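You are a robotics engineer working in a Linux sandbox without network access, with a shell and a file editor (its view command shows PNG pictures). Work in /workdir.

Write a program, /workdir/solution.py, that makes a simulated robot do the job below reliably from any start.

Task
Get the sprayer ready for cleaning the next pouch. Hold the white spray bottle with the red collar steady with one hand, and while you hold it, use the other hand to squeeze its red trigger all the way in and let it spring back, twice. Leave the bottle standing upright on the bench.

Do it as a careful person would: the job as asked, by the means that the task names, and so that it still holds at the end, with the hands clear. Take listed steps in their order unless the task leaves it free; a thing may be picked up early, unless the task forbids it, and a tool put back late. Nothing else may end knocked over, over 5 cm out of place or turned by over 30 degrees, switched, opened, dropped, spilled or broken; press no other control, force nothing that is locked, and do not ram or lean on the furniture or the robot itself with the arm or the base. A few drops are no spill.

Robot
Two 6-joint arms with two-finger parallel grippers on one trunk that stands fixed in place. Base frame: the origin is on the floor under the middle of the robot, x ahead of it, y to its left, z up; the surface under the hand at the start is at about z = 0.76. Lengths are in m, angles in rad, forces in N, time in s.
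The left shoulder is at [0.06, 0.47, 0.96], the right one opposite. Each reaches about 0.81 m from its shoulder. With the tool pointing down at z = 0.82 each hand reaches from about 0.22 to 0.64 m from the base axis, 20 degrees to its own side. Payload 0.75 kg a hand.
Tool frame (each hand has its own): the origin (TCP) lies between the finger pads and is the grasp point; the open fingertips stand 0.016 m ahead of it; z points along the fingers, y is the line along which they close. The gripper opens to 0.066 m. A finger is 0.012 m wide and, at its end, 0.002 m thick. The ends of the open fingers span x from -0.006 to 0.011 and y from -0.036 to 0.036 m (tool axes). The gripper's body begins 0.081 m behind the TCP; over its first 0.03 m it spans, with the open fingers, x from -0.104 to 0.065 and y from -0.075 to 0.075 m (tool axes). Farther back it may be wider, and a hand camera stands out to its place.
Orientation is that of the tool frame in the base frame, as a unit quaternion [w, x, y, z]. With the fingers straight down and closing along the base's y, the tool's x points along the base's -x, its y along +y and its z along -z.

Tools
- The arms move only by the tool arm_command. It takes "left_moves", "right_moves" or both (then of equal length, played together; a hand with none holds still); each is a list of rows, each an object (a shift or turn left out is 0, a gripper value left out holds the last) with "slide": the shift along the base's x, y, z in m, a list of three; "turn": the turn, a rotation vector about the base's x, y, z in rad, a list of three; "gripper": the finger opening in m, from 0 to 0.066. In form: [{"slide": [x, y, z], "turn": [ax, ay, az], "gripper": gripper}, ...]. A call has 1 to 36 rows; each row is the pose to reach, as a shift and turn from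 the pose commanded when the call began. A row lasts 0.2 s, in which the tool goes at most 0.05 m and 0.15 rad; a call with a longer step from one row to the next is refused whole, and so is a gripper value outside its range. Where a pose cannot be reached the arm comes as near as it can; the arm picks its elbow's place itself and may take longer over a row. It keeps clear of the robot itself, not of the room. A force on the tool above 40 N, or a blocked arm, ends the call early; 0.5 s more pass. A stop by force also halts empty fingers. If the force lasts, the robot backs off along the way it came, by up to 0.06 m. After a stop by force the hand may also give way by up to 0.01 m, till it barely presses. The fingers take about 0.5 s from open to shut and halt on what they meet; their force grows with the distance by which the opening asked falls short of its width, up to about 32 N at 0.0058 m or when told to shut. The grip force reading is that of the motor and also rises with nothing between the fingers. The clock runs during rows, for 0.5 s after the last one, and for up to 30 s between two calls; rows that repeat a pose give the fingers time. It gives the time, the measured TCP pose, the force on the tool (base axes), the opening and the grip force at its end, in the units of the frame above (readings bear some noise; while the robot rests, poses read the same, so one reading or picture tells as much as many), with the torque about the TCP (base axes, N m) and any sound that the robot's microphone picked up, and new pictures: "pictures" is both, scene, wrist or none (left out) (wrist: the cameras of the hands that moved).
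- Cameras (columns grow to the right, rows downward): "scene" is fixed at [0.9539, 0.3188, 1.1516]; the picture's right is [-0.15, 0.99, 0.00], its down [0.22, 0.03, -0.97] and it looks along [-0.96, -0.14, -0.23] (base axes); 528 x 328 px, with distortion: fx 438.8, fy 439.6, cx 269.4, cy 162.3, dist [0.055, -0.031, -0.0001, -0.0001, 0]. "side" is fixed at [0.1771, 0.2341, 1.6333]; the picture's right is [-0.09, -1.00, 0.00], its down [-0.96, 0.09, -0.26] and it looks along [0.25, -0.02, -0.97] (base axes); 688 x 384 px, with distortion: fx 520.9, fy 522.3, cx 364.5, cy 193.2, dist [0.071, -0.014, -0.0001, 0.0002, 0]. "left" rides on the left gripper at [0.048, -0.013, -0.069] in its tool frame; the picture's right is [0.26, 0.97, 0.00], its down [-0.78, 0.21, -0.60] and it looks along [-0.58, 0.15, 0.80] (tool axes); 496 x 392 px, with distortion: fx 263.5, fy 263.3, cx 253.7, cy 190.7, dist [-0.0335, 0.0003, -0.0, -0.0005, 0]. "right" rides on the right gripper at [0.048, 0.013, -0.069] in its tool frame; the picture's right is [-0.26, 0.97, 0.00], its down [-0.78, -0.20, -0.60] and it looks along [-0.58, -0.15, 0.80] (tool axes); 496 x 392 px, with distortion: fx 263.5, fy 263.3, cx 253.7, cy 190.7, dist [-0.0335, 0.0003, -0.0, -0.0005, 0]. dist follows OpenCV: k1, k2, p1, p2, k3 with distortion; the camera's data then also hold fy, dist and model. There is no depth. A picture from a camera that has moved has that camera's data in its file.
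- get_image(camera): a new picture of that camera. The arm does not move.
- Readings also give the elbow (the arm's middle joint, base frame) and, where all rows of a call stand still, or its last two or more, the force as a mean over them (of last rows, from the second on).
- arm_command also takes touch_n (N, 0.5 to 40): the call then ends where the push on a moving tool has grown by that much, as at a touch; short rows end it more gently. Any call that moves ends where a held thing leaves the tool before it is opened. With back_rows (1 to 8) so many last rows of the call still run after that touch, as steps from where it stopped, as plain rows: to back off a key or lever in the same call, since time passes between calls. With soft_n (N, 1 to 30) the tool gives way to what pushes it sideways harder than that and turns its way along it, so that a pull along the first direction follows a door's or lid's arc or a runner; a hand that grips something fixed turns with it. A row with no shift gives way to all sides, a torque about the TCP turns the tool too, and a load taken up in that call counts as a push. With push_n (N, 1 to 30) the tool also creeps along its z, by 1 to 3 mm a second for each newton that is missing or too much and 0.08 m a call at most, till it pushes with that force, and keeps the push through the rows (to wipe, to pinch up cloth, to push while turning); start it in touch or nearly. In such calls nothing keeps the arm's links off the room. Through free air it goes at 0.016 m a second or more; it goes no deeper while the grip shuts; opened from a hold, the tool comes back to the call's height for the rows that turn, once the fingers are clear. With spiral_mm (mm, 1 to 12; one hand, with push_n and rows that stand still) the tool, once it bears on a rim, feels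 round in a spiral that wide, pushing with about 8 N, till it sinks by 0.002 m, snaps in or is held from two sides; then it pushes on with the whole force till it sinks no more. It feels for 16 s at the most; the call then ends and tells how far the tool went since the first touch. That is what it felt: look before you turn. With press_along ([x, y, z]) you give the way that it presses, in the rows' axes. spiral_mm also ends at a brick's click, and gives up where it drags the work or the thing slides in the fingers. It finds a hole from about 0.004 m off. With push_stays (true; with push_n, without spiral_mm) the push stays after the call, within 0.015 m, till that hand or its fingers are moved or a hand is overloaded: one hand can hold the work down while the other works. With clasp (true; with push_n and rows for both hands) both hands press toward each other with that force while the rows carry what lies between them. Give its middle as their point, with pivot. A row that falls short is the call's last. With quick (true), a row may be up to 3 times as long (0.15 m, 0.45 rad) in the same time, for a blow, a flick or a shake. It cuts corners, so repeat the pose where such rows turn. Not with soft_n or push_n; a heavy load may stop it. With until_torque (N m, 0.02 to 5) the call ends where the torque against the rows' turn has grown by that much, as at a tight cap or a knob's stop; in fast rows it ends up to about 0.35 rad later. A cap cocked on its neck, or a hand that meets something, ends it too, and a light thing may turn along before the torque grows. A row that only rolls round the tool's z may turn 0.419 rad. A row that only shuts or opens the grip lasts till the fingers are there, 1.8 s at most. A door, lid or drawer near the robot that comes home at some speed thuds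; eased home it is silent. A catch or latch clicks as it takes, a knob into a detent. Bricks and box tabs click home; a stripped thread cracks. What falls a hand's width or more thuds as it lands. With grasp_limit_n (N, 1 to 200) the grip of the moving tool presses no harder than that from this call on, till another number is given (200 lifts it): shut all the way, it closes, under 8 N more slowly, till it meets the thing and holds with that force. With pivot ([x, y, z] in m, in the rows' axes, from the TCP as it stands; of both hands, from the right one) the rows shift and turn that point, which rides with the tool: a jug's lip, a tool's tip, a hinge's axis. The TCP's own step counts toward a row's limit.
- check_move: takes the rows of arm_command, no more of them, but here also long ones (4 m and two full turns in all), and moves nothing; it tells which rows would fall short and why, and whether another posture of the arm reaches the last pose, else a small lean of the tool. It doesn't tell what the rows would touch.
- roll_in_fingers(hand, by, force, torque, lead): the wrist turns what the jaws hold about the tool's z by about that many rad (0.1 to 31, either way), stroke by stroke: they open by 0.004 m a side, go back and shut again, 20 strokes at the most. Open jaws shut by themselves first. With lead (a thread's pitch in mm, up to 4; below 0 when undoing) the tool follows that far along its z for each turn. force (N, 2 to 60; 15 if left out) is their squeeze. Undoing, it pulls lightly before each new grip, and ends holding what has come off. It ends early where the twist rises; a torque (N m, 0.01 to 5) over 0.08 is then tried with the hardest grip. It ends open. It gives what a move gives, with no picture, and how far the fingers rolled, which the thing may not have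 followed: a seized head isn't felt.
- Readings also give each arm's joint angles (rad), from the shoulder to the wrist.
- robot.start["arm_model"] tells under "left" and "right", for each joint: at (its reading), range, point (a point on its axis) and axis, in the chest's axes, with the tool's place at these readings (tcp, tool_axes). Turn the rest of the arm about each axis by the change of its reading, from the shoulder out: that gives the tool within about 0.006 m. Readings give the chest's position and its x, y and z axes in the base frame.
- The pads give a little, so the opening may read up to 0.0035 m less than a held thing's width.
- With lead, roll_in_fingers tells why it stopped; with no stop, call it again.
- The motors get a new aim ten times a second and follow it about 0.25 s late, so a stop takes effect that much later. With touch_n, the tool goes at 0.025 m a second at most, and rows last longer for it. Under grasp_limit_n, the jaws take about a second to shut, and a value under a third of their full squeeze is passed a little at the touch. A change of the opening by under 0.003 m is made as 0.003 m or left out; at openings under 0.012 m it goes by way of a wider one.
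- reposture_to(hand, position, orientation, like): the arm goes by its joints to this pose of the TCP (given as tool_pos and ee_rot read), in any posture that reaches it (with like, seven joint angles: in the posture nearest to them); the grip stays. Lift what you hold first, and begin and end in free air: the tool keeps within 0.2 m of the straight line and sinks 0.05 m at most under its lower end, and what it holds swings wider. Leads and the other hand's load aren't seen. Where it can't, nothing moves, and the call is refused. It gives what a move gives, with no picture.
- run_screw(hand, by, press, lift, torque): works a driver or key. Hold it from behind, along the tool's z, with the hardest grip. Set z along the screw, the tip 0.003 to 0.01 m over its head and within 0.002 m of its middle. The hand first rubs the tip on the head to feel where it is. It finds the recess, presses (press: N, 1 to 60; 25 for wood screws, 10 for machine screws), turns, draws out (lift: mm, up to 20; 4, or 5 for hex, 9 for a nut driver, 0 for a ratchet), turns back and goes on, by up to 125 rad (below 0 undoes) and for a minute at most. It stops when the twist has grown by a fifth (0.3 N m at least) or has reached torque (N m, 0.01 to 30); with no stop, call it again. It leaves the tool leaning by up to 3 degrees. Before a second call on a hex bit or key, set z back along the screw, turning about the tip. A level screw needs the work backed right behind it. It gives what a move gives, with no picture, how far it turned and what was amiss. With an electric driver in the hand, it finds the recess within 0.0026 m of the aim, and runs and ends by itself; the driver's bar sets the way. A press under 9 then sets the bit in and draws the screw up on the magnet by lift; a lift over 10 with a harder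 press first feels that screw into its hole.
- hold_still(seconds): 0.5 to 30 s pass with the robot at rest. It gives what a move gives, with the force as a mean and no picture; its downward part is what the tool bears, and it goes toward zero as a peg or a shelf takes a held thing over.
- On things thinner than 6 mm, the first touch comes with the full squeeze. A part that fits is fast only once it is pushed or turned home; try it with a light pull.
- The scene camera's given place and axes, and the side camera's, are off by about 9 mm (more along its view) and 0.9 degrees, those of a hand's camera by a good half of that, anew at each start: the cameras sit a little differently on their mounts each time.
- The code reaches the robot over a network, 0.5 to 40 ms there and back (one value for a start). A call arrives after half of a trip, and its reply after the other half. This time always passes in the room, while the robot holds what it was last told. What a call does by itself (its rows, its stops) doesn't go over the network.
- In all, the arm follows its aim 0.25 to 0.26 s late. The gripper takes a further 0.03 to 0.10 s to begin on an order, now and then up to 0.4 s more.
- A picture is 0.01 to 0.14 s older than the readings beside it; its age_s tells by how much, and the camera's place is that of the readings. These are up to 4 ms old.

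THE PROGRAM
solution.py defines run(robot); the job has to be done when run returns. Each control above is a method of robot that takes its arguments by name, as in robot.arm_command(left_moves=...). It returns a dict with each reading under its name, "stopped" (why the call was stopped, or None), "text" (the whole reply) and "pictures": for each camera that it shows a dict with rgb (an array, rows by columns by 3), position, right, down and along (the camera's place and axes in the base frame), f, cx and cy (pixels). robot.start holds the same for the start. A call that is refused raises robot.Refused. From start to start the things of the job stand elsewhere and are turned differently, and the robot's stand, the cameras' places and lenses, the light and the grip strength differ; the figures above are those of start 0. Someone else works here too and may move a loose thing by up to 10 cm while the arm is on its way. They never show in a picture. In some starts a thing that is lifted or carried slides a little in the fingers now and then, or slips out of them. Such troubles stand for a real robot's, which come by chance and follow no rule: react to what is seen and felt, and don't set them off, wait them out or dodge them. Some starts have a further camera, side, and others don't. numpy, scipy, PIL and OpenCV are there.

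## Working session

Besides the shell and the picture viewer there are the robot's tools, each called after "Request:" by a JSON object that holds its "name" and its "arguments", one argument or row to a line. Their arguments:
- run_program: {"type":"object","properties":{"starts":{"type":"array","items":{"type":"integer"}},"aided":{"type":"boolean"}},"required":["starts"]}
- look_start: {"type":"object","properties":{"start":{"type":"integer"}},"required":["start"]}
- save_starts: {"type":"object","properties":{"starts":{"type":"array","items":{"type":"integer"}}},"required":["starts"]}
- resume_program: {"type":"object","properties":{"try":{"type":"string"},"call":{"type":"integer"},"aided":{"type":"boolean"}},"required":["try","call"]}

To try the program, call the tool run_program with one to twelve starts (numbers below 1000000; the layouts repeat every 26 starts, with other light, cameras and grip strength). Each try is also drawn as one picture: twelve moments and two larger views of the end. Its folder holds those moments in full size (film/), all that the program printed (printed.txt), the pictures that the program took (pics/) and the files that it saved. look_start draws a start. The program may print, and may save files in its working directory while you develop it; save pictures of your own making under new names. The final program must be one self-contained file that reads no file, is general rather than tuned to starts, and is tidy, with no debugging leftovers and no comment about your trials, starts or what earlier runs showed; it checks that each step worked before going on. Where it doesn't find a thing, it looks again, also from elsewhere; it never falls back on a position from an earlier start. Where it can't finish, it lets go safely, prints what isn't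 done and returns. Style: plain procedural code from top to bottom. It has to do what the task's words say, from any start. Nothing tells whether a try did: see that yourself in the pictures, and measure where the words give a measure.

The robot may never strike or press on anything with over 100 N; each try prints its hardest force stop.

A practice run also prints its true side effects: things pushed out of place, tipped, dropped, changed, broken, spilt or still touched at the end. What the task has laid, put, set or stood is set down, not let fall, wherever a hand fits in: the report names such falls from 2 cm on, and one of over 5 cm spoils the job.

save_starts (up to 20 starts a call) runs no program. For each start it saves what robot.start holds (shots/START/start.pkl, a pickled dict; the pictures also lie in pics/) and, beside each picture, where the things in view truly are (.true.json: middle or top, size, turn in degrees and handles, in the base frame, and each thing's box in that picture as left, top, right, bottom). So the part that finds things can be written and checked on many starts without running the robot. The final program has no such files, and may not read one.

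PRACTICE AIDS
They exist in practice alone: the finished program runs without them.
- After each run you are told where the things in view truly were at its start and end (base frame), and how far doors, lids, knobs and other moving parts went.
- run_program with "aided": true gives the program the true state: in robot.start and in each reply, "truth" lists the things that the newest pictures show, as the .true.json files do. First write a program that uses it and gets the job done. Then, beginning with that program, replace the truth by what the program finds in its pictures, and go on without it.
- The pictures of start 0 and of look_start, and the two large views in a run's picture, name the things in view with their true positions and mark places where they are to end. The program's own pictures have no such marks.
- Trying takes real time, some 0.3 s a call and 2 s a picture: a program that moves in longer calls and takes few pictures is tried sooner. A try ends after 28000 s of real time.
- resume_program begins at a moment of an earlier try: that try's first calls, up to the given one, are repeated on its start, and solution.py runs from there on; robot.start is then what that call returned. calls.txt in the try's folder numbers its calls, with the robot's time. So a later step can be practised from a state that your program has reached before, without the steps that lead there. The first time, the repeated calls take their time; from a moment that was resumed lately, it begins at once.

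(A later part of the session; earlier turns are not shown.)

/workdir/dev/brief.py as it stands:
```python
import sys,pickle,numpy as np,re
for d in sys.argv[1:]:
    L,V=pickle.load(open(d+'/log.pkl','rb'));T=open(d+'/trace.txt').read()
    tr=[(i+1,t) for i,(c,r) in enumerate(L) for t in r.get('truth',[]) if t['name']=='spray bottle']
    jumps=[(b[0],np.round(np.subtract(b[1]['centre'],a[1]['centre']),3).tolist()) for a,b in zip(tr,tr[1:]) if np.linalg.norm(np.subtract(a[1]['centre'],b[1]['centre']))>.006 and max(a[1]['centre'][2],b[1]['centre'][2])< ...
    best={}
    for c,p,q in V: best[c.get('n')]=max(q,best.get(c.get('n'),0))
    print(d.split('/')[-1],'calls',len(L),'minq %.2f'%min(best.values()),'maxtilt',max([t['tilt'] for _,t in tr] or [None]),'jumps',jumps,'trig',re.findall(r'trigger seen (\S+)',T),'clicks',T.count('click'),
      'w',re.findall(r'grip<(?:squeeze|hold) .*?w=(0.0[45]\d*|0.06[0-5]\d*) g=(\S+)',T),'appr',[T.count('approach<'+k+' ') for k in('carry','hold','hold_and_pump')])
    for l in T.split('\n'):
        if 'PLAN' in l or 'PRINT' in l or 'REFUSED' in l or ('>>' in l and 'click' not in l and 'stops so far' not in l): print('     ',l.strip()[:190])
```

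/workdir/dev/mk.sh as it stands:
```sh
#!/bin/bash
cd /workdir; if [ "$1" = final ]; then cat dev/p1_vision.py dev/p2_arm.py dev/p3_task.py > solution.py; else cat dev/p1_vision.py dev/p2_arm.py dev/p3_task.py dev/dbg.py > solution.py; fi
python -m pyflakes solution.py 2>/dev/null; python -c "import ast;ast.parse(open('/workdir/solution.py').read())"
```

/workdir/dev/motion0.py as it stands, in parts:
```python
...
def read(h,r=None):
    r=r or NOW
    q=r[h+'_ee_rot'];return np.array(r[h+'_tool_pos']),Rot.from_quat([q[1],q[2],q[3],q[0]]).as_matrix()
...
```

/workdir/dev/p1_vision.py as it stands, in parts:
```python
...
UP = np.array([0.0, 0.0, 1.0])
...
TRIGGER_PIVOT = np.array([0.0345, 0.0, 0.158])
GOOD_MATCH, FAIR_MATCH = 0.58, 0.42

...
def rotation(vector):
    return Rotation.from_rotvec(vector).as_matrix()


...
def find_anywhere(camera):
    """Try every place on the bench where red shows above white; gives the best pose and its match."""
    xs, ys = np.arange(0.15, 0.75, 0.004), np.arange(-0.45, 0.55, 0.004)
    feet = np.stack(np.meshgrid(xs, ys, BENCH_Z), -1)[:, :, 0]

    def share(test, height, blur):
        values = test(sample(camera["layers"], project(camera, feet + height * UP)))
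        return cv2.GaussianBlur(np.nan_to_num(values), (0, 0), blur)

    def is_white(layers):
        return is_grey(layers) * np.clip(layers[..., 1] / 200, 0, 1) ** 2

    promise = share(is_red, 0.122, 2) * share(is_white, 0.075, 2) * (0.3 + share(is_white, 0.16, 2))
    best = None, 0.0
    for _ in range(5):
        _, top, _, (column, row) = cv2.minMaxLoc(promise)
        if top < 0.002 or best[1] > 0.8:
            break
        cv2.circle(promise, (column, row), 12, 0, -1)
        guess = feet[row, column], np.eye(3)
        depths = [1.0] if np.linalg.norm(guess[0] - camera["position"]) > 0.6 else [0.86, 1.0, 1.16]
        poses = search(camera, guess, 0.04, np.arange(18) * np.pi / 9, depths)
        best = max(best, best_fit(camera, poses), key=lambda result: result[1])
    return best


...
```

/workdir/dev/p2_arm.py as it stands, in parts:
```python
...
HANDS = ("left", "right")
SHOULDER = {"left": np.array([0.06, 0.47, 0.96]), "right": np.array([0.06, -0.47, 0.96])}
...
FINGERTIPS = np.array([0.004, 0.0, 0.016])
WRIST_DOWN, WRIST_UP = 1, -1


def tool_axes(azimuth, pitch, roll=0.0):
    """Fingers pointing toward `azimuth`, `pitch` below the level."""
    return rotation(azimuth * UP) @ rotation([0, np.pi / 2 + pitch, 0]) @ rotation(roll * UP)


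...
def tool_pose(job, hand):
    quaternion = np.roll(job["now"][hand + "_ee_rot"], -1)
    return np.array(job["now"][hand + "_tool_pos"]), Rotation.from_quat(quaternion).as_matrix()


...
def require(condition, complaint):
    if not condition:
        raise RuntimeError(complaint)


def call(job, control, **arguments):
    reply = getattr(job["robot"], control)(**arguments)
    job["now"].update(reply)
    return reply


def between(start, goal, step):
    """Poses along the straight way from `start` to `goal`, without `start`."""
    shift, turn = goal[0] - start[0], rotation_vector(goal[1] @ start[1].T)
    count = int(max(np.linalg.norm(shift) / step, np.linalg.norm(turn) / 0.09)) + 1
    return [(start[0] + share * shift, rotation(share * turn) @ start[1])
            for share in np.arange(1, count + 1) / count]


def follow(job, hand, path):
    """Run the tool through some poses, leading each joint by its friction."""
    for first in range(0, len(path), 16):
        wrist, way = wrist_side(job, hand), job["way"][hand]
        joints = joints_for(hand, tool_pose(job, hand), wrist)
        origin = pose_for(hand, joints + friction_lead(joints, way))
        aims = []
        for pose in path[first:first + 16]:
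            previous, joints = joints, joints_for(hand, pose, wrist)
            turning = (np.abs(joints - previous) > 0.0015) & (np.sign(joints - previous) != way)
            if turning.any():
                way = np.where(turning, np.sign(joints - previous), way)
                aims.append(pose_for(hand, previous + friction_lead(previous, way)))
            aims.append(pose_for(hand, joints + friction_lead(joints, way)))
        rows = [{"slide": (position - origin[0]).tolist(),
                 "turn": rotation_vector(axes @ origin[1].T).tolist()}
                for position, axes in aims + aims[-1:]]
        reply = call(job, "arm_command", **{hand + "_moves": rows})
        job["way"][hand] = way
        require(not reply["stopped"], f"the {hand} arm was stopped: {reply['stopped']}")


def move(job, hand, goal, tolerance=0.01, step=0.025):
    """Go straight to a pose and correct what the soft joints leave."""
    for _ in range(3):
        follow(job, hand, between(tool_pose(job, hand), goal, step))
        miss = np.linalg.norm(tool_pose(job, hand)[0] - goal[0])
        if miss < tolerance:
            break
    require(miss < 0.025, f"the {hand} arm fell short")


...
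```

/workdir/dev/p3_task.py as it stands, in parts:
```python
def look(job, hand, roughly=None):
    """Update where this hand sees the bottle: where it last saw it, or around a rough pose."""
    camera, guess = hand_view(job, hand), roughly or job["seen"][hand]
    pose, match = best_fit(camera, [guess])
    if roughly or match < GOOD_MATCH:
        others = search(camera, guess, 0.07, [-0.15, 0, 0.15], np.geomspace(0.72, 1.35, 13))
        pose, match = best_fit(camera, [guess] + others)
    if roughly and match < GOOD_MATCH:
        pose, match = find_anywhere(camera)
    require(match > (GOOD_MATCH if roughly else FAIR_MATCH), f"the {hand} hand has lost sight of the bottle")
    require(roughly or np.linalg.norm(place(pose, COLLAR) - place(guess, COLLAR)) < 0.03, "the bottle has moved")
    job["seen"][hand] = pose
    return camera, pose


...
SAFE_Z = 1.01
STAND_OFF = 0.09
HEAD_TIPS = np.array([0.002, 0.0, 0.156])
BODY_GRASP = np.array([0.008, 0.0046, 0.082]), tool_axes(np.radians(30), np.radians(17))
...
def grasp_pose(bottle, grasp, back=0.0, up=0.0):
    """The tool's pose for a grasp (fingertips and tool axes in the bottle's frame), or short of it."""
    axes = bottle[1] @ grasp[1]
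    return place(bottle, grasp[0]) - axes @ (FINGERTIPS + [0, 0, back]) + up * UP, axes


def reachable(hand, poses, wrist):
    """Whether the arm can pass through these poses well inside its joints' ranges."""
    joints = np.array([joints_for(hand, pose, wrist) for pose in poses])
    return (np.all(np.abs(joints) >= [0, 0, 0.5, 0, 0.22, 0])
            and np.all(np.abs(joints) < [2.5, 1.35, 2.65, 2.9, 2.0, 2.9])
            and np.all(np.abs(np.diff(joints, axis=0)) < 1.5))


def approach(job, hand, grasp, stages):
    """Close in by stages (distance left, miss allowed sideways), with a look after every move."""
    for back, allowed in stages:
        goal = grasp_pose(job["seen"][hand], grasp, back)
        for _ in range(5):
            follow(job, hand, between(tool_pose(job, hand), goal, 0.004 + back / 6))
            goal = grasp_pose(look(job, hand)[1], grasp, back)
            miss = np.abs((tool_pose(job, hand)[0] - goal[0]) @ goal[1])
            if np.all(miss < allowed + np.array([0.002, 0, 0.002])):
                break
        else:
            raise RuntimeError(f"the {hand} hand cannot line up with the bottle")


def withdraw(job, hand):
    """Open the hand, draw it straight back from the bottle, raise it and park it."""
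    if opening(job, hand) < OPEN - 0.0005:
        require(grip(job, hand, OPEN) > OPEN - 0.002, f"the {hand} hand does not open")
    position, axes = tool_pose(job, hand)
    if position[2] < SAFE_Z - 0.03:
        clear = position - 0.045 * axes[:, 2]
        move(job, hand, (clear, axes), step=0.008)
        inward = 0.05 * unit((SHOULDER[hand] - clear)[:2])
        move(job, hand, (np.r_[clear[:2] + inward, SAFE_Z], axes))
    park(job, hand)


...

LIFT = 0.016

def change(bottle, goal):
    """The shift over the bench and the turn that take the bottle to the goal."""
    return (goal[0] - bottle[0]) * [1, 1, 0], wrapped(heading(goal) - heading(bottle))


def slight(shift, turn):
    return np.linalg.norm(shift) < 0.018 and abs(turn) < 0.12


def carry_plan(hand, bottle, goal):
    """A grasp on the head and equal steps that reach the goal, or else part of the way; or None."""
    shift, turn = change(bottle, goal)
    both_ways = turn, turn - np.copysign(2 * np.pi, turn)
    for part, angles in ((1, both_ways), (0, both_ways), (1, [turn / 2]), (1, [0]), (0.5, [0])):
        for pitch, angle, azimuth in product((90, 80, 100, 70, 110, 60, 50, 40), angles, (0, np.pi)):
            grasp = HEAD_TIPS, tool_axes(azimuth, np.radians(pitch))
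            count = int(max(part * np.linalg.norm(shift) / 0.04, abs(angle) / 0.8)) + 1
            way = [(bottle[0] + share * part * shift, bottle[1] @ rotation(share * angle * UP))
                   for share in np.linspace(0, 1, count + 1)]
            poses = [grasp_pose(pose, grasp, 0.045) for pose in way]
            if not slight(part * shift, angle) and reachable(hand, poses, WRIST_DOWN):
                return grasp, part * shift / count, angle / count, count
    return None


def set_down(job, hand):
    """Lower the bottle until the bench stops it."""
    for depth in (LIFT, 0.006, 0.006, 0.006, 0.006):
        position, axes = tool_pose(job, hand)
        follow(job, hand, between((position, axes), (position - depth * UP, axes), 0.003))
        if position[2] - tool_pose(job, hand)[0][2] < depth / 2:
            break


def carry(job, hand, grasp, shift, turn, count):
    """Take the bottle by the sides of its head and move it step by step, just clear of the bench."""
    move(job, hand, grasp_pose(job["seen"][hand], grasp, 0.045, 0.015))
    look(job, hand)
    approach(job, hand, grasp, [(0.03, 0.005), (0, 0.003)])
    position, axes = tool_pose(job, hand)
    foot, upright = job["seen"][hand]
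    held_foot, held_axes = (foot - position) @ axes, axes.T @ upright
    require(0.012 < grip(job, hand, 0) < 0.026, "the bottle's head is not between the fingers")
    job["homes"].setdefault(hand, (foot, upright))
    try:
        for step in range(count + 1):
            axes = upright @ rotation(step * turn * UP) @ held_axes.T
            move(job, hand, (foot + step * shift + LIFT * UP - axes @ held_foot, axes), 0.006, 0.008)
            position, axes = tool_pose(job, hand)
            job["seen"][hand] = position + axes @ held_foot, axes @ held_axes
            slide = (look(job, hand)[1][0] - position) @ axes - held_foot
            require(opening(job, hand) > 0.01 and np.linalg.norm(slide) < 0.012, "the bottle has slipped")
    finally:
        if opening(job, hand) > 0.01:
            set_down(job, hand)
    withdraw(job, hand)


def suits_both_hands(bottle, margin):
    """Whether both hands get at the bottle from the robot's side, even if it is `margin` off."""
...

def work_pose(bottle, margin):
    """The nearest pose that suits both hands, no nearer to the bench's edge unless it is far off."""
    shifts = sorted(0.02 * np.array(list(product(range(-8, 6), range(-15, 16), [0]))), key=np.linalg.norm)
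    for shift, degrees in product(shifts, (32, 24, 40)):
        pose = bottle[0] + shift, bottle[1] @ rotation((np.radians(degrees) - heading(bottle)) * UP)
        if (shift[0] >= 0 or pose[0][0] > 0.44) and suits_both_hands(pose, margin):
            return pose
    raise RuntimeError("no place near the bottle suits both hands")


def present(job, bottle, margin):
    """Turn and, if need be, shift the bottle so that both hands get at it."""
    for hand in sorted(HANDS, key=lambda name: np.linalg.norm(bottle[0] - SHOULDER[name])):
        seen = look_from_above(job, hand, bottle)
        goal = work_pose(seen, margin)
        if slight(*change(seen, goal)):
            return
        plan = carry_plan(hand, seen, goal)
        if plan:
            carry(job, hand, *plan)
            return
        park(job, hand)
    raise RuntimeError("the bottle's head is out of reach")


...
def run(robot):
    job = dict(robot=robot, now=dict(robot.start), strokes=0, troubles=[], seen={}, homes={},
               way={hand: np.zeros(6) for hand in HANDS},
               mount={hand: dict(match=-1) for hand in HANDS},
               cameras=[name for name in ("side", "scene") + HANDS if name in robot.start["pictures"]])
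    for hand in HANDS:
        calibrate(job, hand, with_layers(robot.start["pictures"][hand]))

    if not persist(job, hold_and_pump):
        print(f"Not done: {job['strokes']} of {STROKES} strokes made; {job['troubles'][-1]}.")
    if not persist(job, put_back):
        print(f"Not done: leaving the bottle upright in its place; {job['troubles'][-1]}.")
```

```bash
cd /workdir/dev; python - <<'E'
def rep(s,a,b):
    assert s.count(a)==1,(a,s.count(a));return s.replace(a,b)
s=open('p1_vision.py').read()
s=rep(s,"GOOD_MATCH, FAIR_MATCH = 0.58, 0.42","FAIR_MATCH, GOOD_MATCH, SURE_MATCH = 0.42, 0.56, 0.75")
s=rep(s,"best[1] > 0.8:","best[1] > SURE_MATCH:")
open('p1_vision.py','w').write(s)
s=open('p2_arm.py').read()
s=rep(s,'''"""Run the tool through some poses, leading each joint by its friction."""''','''"""Run the tool through some poses, leading each joint by its friction. False if it was stopped."""''')
s=rep(s,'''        reply = call(job, "arm_command", **{hand + "_moves": rows})
        job["way"][hand] = way
        require(not reply["stopped"], f"the {hand} arm was stopped: {reply['stopped']}")
''','''        stopped = call(job, "arm_command", **{hand + "_moves": rows})["stopped"]
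        job["way"][hand] = SLACK_JOINTS if stopped else way
        if stopped:
            return False
    return True
''')
s=rep(s,'''        follow(job, hand, between(tool_pose(job, hand), goal, step))
''','''        require(follow(job, hand, between(tool_pose(job, hand), goal, step)), f"the {hand} arm was stopped")
''')
s=rep(s,"WRIST_DOWN, WRIST_UP = 1, -1\n","WRIST_DOWN, WRIST_UP = 1, -1\nSLACK_JOINTS = np.array([0, 1, 1, 0, 1, 0])\n")
open('p2_arm.py','w').write(s)
s=open('p3_task.py').read()
s=rep(s,"    if roughly or match < GOOD_MATCH:","    if roughly or match < SURE_MATCH:")
s=rep(s,"way={hand: np.zeros(6) for hand in HANDS}","way={hand: SLACK_JOINTS for hand in HANDS}")
s=rep(s,'''def reachable(hand, poses, wrist):''','''def reachable(hand, poses, wrist, least_elbow=0.6):''')
s=rep(s,"[0, 0, 0.5, 0, 0.22, 0]","[0, 0, least_elbow, 0, 0.22, 0]")
s=rep(s,'''            follow(job, hand, between(tool_pose(job, hand), goal, 0.004 + back / 6))
''','''            move(job, hand, goal, step=0.004 + back / 6)
''')
a=s.index("def carry_plan");b=s.index("def carry(")
s=s[:a]+'''def carry_plan(hand, bottle, goal):
    """A grasp on the head and equal steps that reach the goal, or else part of the way; or None.

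    A well bent elbow comes first: in a stretched arm the joints' friction reads as a large force.
    """
    shift, turn = change(bottle, goal)
    both_ways = turn, turn - np.copysign(2 * np.pi, turn)
    pitches = np.radians([90, 80, 100, 70, 110, 60, 50, 40])
    for part, angles in ((1, both_ways), (0, both_ways), (1, [turn / 2]), (1, [0]), (0.5, [0])):
        for elbow, pitch, angle, azimuth in product((0.85, 0.7, 0.55), pitches, angles, (0, np.pi)):
            grasp = HEAD_TIPS, tool_axes(azimuth, pitch)
            poses = [grasp_pose((bottle[0] + share * part * shift, bottle[1] @ rotation(share * angle * UP)),
                                grasp, back) for share in np.linspace(0, 1, 7) for back in (0, 0.04)]
            if not slight(part * shift, angle) and reachable(hand, poses, WRIST_DOWN, elbow):
                count = int(max(part * np.linalg.norm(shift) / 0.026, abs(angle) / 0.8)) + 1
                return grasp, part * shift / count, angle / count, count
    return None


def set_down(job, hand):
    """Lower the bottle until the bench stops it, then stop pressing on it."""
    for step in range(9):
        position, axes = tool_pose(job, hand)
        ran = follow(job, hand, between((position, axes), (position - 0.005 * UP, axes), 0.003))
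        if step and ran and position[2] - tool_pose(job, hand)[0][2] < 0.002:
            call(job, "arm_command", **{hand + "_moves": [{"slide": [0, 0, 0.006]}]})
            return


'''+s[b:]
s=rep(s,"HEAD_TIPS = np.array([0.002, 0.0, 0.156])","HEAD_TIPS = np.array([0.002, 0.0, 0.159])")
s=rep(s,"[(0.03, 0.005), (0, 0.003)]","[(0.026, 0.005), (0.008, 0.004), (0, 0.002)]")
s=rep(s,"grasp, 0.045, 0.015))","grasp, 0.04, 0.015))")
s=rep(s,"LIFT = 0.016","LIFT = 0.013")
s=rep(s,'''def work_pose(bottle, margin):
    """The nearest pose that suits both hands, no nearer to the bench's edge unless it is far off."""''','''def work_pose(hand, bottle, margin):
    """The nearest pose that suits both hands, no nearer to the bench's edge unless that is far off."""''')
s=rep(s,'''        if (shift[0] >= 0 or pose[0][0] > 0.44) and suits_both_hands(pose, margin):
''','''        in_reach = np.linalg.norm((pose[0] - SHOULDER[hand])[:2]) < 0.535
        if in_reach and (shift[0] >= 0 or pose[0][0] > 0.38) and suits_both_hands(pose, margin):
''')
s=rep(s,"goal = work_pose(seen, margin)","goal = work_pose(hand, seen, margin)")
s=rep(s,"    if position[2] < SAFE_Z - 0.03:\n        clear = position - 0.045 * axes[:, 2]","    if position[2] < SAFE_Z - 0.03:\n        clear = position - 0.04 * axes[:, 2]")
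open('p3_task.py','w').write(s)
s=open('brief.py').read()
s=rep(s,"for c,p,q in V: best","for c,p,q in [v for v in V if 'tool' in v[0]]: best")
s=rep(s,"0.06[0-5]","0.06[0-4]")
open('brief.py','w').write(s)
E
./mk.sh
```

```text
(no output)
```

Request:
{"name": "run_program", "arguments": {
  "starts": [22,3,5,6,7,8,9,10],
  "aided": true
}}

```text
start 22: the program ran to its end; ended at 127 s after 113 calls; force stops 0; side effects: none; picture: runs/011_start22/film.png
truly, at the start (base frame, m): spray bottle middle [0.5, 0.049, 0.823], turned -33.0 degrees; spray trigger middle [0.531, 0.029, 0.895], turned to -0.0 degrees (shut 0.0, open 20.0); spray head middle [0.513, 0.041, 0.912], turned -33.0 degrees; slim red pouch middle [0.557, 0.258, 0.818]; teal plastic cup middle [0.408, 0.412, 0.831], turned -90.0 degrees; slim red pouch middle [0.557, 0.257, 0.779]; deep teal pouch middle [0.548, 0.382, 0.87]; wooden toggle middle [0.321, 0.407, 0.762], turned -152.0 degrees; tape roll on its spool middle [0.424, 0.469, 0.842], turned 94.0 degrees; tape dispenser middle [0.43, 0.442, 0.805], turned -90.0 degrees
truly, at the end (base frame, m): spray bottle middle [0.505, 0.055, 0.823], turned -33.0 degrees; spray trigger middle [0.536, 0.034, 0.895], turned to -0.0 degrees (shut 0.0, open 20.0); teal plastic cup middle [0.408, 0.412, 0.831], turned -90.0 degrees; wooden toggle middle [0.321, 0.407, 0.762], turned -152.0 degrees; tape roll on its spool middle [0.424, 0.469, 0.842], turned 94.0 degrees; tape dispenser middle [0.43, 0.442, 0.805], turned -90.0 degrees; deep teal pouch middle [0.548, 0.382, 0.87]; spray head middle [0.517, 0.047, 0.912], turned -33.0 degrees; tailor's chalk middle [0.357, 0.55, 0.763], turned -10.0 degrees; slim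 red pouch middle [0.557, 0.258, 0.818]; small toothbrush for seams middle [0.389, 0.56, 0.764], turned -16.0 degrees; slim red pouch middle [0.557, 0.257, 0.779]
truly, parts that move: spray trigger turns from 0 (shut) to 20 (open) degrees: -0 at the start, -0 to 20 on the way, -0 at the end; kitchen scale tare button slides from 0 (shut) to 2 (open) mm: -0 at the start, -0 to -0 on the way, -0 at the end

start 3: the program ran to its end; ended at 122 s after 106 calls; force stops 0; side effects: none; picture: runs/011_start3/film.png
truly, at the start (base frame, m): spray bottle middle [0.415, 0.211, 0.823], turned -92.0 degrees; spray trigger middle [0.414, 0.174, 0.895], turned to -0.0 degrees (shut 0.0, open 20.0); tape roll on its spool middle [0.524, 0.419, 0.842], turned 94.0 degrees; spray head middle [0.415, 0.196, 0.912], turned -92.0 degrees; teal plastic cup middle [0.508, 0.362, 0.831], turned -90.0 degrees; tailor's chalk middle [0.457, 0.5, 0.763], turned -10.0 degrees; tape dispenser middle [0.53, 0.392, 0.805], turned -90.0 degrees; wooden toggle middle [0.421, 0.357, 0.762], turned -152.0 degrees; small toothbrush for seams middle [0.489, 0.51, 0.764], turned -16.0 degrees; gas lighter middle [0.49, 0.585, 0.766], turned -111.0 degrees; deep teal pouch middle [0.648, 0.332, 0.87]; lighter key middle [0.497, 0.621, 0.766], slid to -0.0 (shut 0.0, open 0.005); navy wiping rag middle [0.555, 0.513, 0.763], its own corners [[0.484, 0.532, 0.763], [0.489, 0.476, 0.761], [0.601, 0.45, 0.761], [0.607, 0.567, 0.761]], 100% lying open; kitchen scale tare button middle [0.734, -0.325, 0.779], slid to -0.0 (shut 0.0, open 0.002)
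truly, at the end (base frame, m): spray bottle middle [0.423, 0.216, 0.823], turned -92.0 degrees; spray trigger middle [0.421, 0.179, 0.895], turned to -0.0 degrees (shut 0.0, open 20.0); spray head middle [0.422, 0.201, 0.912], turned -92.0 degrees; wooden toggle middle [0.421, 0.357, 0.762], turned -152.0 degrees; teal plastic cup middle [0.508, 0.362, 0.831], turned -90.0 degrees; tape roll on its spool middle [0.524, 0.419, 0.842], turned 94.0 degrees; snippet of thread middle [0.439, 0.47, 0.76]; tape dispenser middle [0.53, 0.392, 0.805], turned -90.0 degrees; tailor's chalk middle [0.457, 0.5, 0.763], turned -10.0 degrees
truly, parts that move: spray trigger turns from 0 (shut) to 20 (open) degrees: -0 at the start, -0 to 20 on the way, -0 at the end; lighter key slides from 0 (shut) to 5 (open) mm: -0 at the start, -0 to -0 on the way, -0 at the end; kitchen scale tare button slides from 0 (shut) to 2 (open) mm: -0 at the start, -0 to -0 on the way, -0 at the end

start 5: the program ran to its end; ended at 120 s after 103 calls; force stops 0; side effects: none; picture: runs/011_start5/film.png
truly, at the start (base frame, m): spray bottle middle [0.35, 0.138, 0.823], turned -47.0 degrees; spray trigger middle [0.375, 0.111, 0.895], turned to -0.0 degrees (shut 0.0, open 20.0); spray head middle [0.36, 0.127, 0.912], turned -47.0 degrees; tape roll on its spool middle [0.474, 0.419, 0.842], turned 94.0 degrees; teal plastic cup middle [0.458, 0.362, 0.831], turned -90.0 degrees; tape dispenser middle [0.48, 0.392, 0.805], turned -90.0 degrees; deep teal pouch middle [0.598, 0.332, 0.87]; wooden toggle middle [0.371, 0.357, 0.762], turned -152.0 degrees; tailor's chalk middle [0.407, 0.5, 0.763], turned -10.0 degrees; small toothbrush for seams middle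 [0.439, 0.51, 0.764], turned -16.0 degrees; navy wiping rag middle [0.505, 0.513, 0.763], its own corners [[0.434, 0.532, 0.763], [0.439, 0.476, 0.761], [0.551, 0.45, 0.761], [0.557, 0.567, 0.761]], 100% lying open; gas lighter middle [0.44, 0.585, 0.766], turned -111.0 degrees; lighter key middle [0.448, 0.621, 0.766], slid to -0.0 (shut 0.0, open 0.005); shallow teal pouch middle [0.677, 0.358, 0.82]; slim red pouch middle [0.607, 0.207, 0.818]
truly, at the end (base frame, m): spray bottle middle [0.346, 0.127, 0.823], turned -48.0 degrees; spray trigger middle [0.37, 0.099, 0.895], turned to -0.0 degrees (shut 0.0, open 20.0); spray head middle [0.356, 0.116, 0.912], turned -48.0 degrees; wooden toggle middle [0.371, 0.357, 0.762], turned -152.0 degrees; teal plastic cup middle [0.458, 0.362, 0.831], turned -90.0 degrees; tape roll on its spool middle [0.474, 0.419, 0.842], turned 94.0 degrees; tape dispenser middle [0.48, 0.392, 0.805], turned -90.0 degrees; tailor's chalk middle [0.407, 0.5, 0.763], turned -10.0 degrees; small toothbrush for seams middle [0.439, 0.51, 0.764], turned -16.0 degrees
truly, parts that move: spray trigger turns from 0 (shut) to 20 (open) degrees: -0 at the start, -0 to 20 on the way, -0 at the end; lighter key slides from 0 (shut) to 5 (open) mm: -0 at the start, -0 to -0 on the way, -0 at the end

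start 6: the program ran to its end; ended at 140 s after 114 calls; force stops 0; side effects: none; picture: runs/011_start6/film.png
truly, at the start (base frame, m): spray bottle middle [0.43, 0.198, 0.823], turned -154.0 degrees; spray trigger middle [0.397, 0.182, 0.895], turned to -0.0 degrees (shut 0.0, open 20.0); spray head middle [0.417, 0.191, 0.912], turned -154.0 degrees; tape roll on its spool middle [0.474, 0.419, 0.842], turned 94.0 degrees; teal plastic cup middle [0.458, 0.362, 0.831], turned -90.0 degrees; tape dispenser middle [0.48, 0.392, 0.805], turned -90.0 degrees; tailor's chalk middle [0.407, 0.5, 0.763], turned -10.0 degrees; deep teal pouch middle [0.598, 0.332, 0.87]; small toothbrush for seams middle [0.439, 0.51, 0.764], turned -16.0 degrees; wooden toggle middle [0.371, 0.357, 0.762], turned -152.0 degrees; gas lighter middle [0.44, 0.585, 0.766], turned -111.0 degrees; navy wiping rag middle [0.505, 0.513, 0.763], its own corners [[0.434, 0.532, 0.763], [0.439, 0.476, 0.761], [0.551, 0.45, 0.761], [0.557, 0.567, 0.761]], 100% lying open; lighter key middle [0.448, 0.621, 0.766], slid to -0.0 (shut 0.0, open 0.005); slim red pouch middle [0.607, 0.207, 0.818]; shallow teal pouch middle [0.677, 0.358, 0.82]; slim red pouch middle [0.607, 0.207, 0.779]
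truly, at the end (base frame, m): spray bottle middle [0.432, 0.201, 0.823], turned -154.0 degrees; spray trigger middle [0.399, 0.184, 0.895], turned to -0.0 degrees (shut 0.0, open 20.0); spray head middle [0.419, 0.194, 0.912], turned -154.0 degrees; wooden toggle middle [0.371, 0.357, 0.762], turned -152.0 degrees; teal plastic cup middle [0.458, 0.362, 0.831], turned -90.0 degrees; tape roll on its spool middle [0.474, 0.419, 0.842], turned 94.0 degrees; tape dispenser middle [0.48, 0.392, 0.805], turned -90.0 degrees; tailor's chalk middle [0.407, 0.5, 0.763], turned -10.0 degrees; small toothbrush for seams middle [0.439, 0.51, 0.764], turned -16.0 degrees; deep teal pouch middle [0.598, 0.332, 0.87]
truly, parts that move: spray trigger turns from 0 (shut) to 20 (open) degrees: -0 at the start, -0 to 20 on the way, -0 at the end; lighter key slides from 0 (shut) to 5 (open) mm: -0 at the start, -0 to -0 on the way, -0 at the end

start 7: the program ran to its end; ended at 136 s after 112 calls; force stops 0; side effects: none; picture: runs/011_start7/film.png
truly, at the start (base frame, m): spray bottle middle [0.364, 0.172, 0.823], turned -176.0 degrees; spray trigger middle [0.327, 0.169, 0.895], turned to -0.0 degrees (shut 0.0, open 20.0); spray head middle [0.349, 0.171, 0.912], turned -176.0 degrees; teal plastic cup middle [0.508, 0.362, 0.831], turned -90.0 degrees; tape roll on its spool middle [0.524, 0.419, 0.842], turned 94.0 degrees; wooden toggle middle [0.421, 0.357, 0.762], turned -152.0 degrees; tape dispenser middle [0.53, 0.392, 0.805], turned -90.0 degrees; deep teal pouch middle [0.648, 0.332, 0.87]; tailor's chalk middle [0.457, 0.5, 0.763], turned -10.0 degrees; small toothbrush for seams middle [0.489, 0.51, 0.764], turned -16.0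 degrees; navy wiping rag middle [0.555, 0.513, 0.763], its own corners [[0.484, 0.532, 0.763], [0.489, 0.476, 0.761], [0.601, 0.45, 0.761], [0.607, 0.567, 0.761]], 100% lying open; gas lighter middle [0.49, 0.585, 0.766], turned -111.0 degrees; slim red pouch middle [0.657, 0.207, 0.818]; lighter key middle [0.498, 0.621, 0.766], slid to -0.0 (shut 0.0, open 0.005); slim red pouch middle [0.657, 0.207, 0.779]; shallow teal pouch middle [0.727, 0.358, 0.82]
truly, at the end (base frame, m): spray bottle middle [0.364, 0.175, 0.823], turned -175.0 degrees; spray trigger middle [0.327, 0.172, 0.895], turned to -0.0 degrees (shut 0.0, open 20.0); spray head middle [0.349, 0.174, 0.912], turned -175.0 degrees; wooden toggle middle [0.421, 0.357, 0.762], turned -152.0 degrees; teal plastic cup middle [0.508, 0.362, 0.831], turned -90.0 degrees; tape roll on its spool middle [0.524, 0.419, 0.842], turned 94.0 degrees; snippet of thread middle [0.439, 0.47, 0.76]; tape dispenser middle [0.53, 0.392, 0.805], turned -90.0 degrees; tailor's chalk middle [0.457, 0.5, 0.763], turned -10.0 degrees
truly, parts that move: spray trigger turns from 0 (shut) to 20 (open) degrees: -0 at the start, -0 to 20 on the way, -0 at the end; lighter key slides from 0 (shut) to 5 (open) mm: -0 at the start, -0 to -0 on the way, -0 at the end

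start 8: the program ran to its end; ended at 132 s after 108 calls; force stops 0; side effects: none; picture: runs/011_start8/film.png
truly, at the start (base frame, m): spray bottle middle [0.345, 0.056, 0.823], turned 81.0 degrees; spray trigger middle [0.351, 0.093, 0.895], turned to -0.0 degrees (shut 0.0, open 20.0); spray head middle [0.347, 0.071, 0.912], turned 81.0 degrees; teal plastic cup middle [0.408, 0.362, 0.831], turned -90.0 degrees; deep teal pouch middle [0.548, 0.332, 0.87]; tape roll on its spool middle [0.424, 0.419, 0.842], turned 94.0 degrees; slim red pouch middle [0.557, 0.208, 0.818]; wooden toggle middle [0.321, 0.357, 0.762], turned -152.0 degrees; tape dispenser middle [0.43, 0.392, 0.805], turned -90.0 degrees; slim red pouch middle [0.557, 0.207, 0.779]; yellow-lined red pouch middle [0.723, -0.038, 0.772]
truly, at the end (base frame, m): spray bottle middle [0.343, 0.06, 0.823], turned 81.0 degrees; spray trigger middle [0.349, 0.096, 0.895], turned to -0.0 degrees (shut 0.0, open 20.0); spray head middle [0.346, 0.074, 0.912], turned 81.0 degrees; teal plastic cup middle [0.408, 0.362, 0.831], turned -90.0 degrees; wooden toggle middle [0.321, 0.357, 0.762], turned -152.0 degrees; tape roll on its spool middle [0.424, 0.419, 0.842], turned 94.0 degrees; tape dispenser middle [0.43, 0.392, 0.805], turned -90.0 degrees; tailor's chalk middle [0.357, 0.5, 0.763], turned -10.0 degrees; deep teal pouch middle [0.548, 0.332, 0.87]; small toothbrush for seams middle [0.389, 0.51, 0.764], turned -16.0 degrees; slim red pouch middle [0.557, 0.208, 0.818]; navy wiping rag middle [0.455, 0.513, 0.763], its own corners [[0.384, 0.532, 0.763], [0.389, 0.476, 0.761], [0.501, 0.45, 0.761], [0.507, 0.567, 0.761]], 100% lying open; gas lighter middle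 [0.39, 0.585, 0.766], turned -111.0 degrees
truly, parts that move: spray trigger turns from 0 (shut) to 20 (open) degrees: -0 at the start, -0 to 20 on the way, -0 at the end

start 9: the program ran to its end; ended at 121 s after 102 calls; force stops 0; side effects: none; picture: runs/011_start9/film.png
truly, at the start (base frame, m): spray bottle middle [0.357, 0.0, 0.823], turned 72.0 degrees; spray trigger middle [0.368, 0.035, 0.895], turned to -0.0 degrees (shut 0.0, open 20.0); spray head middle [0.362, 0.014, 0.912], turned 72.0 degrees; teal plastic cup middle [0.508, 0.362, 0.831], turned -90.0 degrees; wooden toggle middle [0.421, 0.357, 0.762], turned -152.0 degrees; tape roll on its spool middle [0.524, 0.419, 0.842], turned 94.0 degrees; tape dispenser middle [0.53, 0.392, 0.805], turned -90.0 degrees; deep teal pouch middle [0.648, 0.332, 0.87]; slim red pouch middle [0.657, 0.207, 0.818]; slim red pouch middle [0.657, 0.207, 0.779]
truly, at the end (base frame, m): spray bottle middle [0.353, -0.004, 0.823], turned 73.0 degrees; spray trigger middle [0.364, 0.031, 0.895], turned to -0.0 degrees (shut 0.0, open 20.0); spray head middle [0.358, 0.01, 0.912], turned 73.0 degrees; wooden toggle middle [0.421, 0.357, 0.762], turned -152.0 degrees; teal plastic cup middle [0.508, 0.362, 0.831], turned -90.0 degrees; tape roll on its spool middle [0.524, 0.419, 0.842], turned 94.0 degrees; tape dispenser middle [0.53, 0.392, 0.805], turned -90.0 degrees; tailor's chalk middle [0.457, 0.5, 0.763], turned -10.0 degrees
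truly, parts that move: spray trigger turns from 0 (shut) to 20 (open) degrees: -0 at the start, -0 to 20 on the way, -0 at the end

start 10: the program ran to its end; ended at 115 s after 99 calls; force stops 0; side effects: none; picture: runs/011_start10/film.png
truly, at the start (base frame, m): spray bottle middle [0.379, 0.127, 0.823], turned -1.0 degrees; spray trigger middle [0.416, 0.127, 0.895], turned to -0.0 degrees (shut 0.0, open 20.0); spray head middle [0.394, 0.127, 0.912], turned -1.0 degrees; teal plastic cup middle [0.458, 0.362, 0.831], turned -90.0 degrees; tape roll on its spool middle [0.474, 0.419, 0.842], turned 94.0 degrees; wooden toggle middle [0.371, 0.357, 0.762], turned -152.0 degrees; deep teal pouch middle [0.598, 0.332, 0.87]; tape dispenser middle [0.48, 0.392, 0.805], turned -90.0 degrees
truly, at the end (base frame, m): spray bottle middle [0.382, 0.127, 0.823], turned 0.0 degrees; spray trigger middle [0.419, 0.127, 0.895], turned to -0.0 degrees (shut 0.0, open 20.0); spray head middle [0.397, 0.127, 0.912], turned 0.0 degrees; wooden toggle middle [0.371, 0.357, 0.762], turned -152.0 degrees; teal plastic cup middle [0.458, 0.362, 0.831], turned -90.0 degrees; tape roll on its spool middle [0.474, 0.419, 0.842], turned 94.0 degrees; tape dispenser middle [0.48, 0.392, 0.805], turned -90.0 degrees; tailor's chalk middle [0.407, 0.5, 0.763], turned -10.0 degrees; small toothbrush for seams middle [0.439, 0.51, 0.764], turned -16.0 degrees; deep teal pouch middle [0.598, 0.332, 0.87]
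truly, parts that move: spray trigger turns from 0 (shut) to 20 (open) degrees: -0 at the start, -0 to 20 on the way, -0 at the end
```

```bash
cd /workdir; python dev/brief.py runs/011_*
```

```text
011_start10 calls 99 minq 0.61 maxtilt 1 jumps [] trig ['20', '0', '20', '0'] clicks 2 w [('0.0627', '32.7'), ('0.0483', '32.9'), ('0.0482', '32.5')] appr [6, 5, 4]
      PLAN left ([0.0, 0.0, -1.0], [0.0, 0.0, 0.0], 30)
      PLAN left ([0.0, 0.0, -1.0], [-0.005, -0.002, 0.0], -30)
011_start22 calls 113 minq 0.54 maxtilt 2 jumps [] trig ['20', '0', '20', '0'] clicks 2 w [('0.0628', '26.6'), ('0.0483', '27.1'), ('0.0483', '26.8')] appr [6, 5, 5]
      PLAN left ([0.34, 0.0, -0.94], [-0.06, 0.06, 0.0], 63)
      PLAN left ([0.5, 0.0, -0.87], [0.068, -0.048, 0.0], -61)
011_start3 calls 106 minq 0.60 maxtilt 1 jumps [] trig ['20', '0', '20', '0'] clicks 2 w [('0.0629', '32.9'), ('0.0481', '33.4'), ('0.0484', '33.2')] appr [6, 5, 4]
      PLAN left ([0.0, 0.0, -1.0], [-0.02, -0.02, 0.0], 117)
      PLAN left ([0.0, 0.0, -1.0], [0.023, 0.024, -0.0], -116)
011_start5 calls 103 minq 0.61 maxtilt 2 jumps [] trig ['20', '0', '20', '0'] clicks 2 w [('0.0626', '32.6'), ('0.048', '33.1'), ('0.048', '33.1')] appr [6, 5, 4]
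      PLAN left ([0.0, 0.0, -1.0], [0.0, 0.0, 0.0], 80)
      PLAN left ([0.0, 0.0, -1.0], [-0.005, -0.012, 0.0], -80)
011_start6 calls 114 minq 0.63 maxtilt 1 jumps [] trig ['20', '0', '20', '0'] clicks 2 w [('0.0628', '25.6'), ('0.0486', '26.3'), ('0.0486', '25.3')] appr [6, 5, 4]
      PLAN left ([0.0, 0.0, -1.0], [-0.04, -0.02, 0.0], 177)
      PLAN left ([0.0, 0.0, -1.0], [0.04, 0.023, -0.0], -176)
011_start7 calls 112 minq 0.57 maxtilt 1 jumps [] trig ['20', '0', '20', '0'] clicks 2 w [('0.0627', '32.9'), ('0.0482', '33.3'), ('0.0482', '32.8')] appr [6, 5, 4]
      PLAN left ([-0.0, 0.0, -1.0], [0.0, 0.0, 0.0], -151)
      PLAN left ([-0.0, 0.0, -1.0], [-0.001, 0.002, -0.0], 150)
011_start8 calls 108 minq 0.63 maxtilt 1 jumps [] trig ['20', '0', '20', '0'] clicks 2 w [('0.0625', '31.8'), ('0.0485', '32.3'), ('0.0488', '31.7')] appr [7, 6, 4]
      PLAN left ([0.0, 0.0, -1.0], [0.0, 0.0, 0.0], -53)
      PLAN left ([0.0, 0.0, -1.0], [-0.005, 0.001, -0.0], 55)
011_start9 calls 102 minq 0.58 maxtilt 1 jumps [] trig ['18', '0', '18', '0'] clicks 2 w [('0.0627', '33.7'), ('0.0483', '32.8'), ('0.048', '33.0')] appr [6, 5, 4]
      PLAN left ([-0.5, 0.0, -0.87], [0.0, 0.02, 0.0], -21)
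      PLAN left ([-0.34, 0.0, -0.94], [-0.004, -0.026, 0.0], 20)
```

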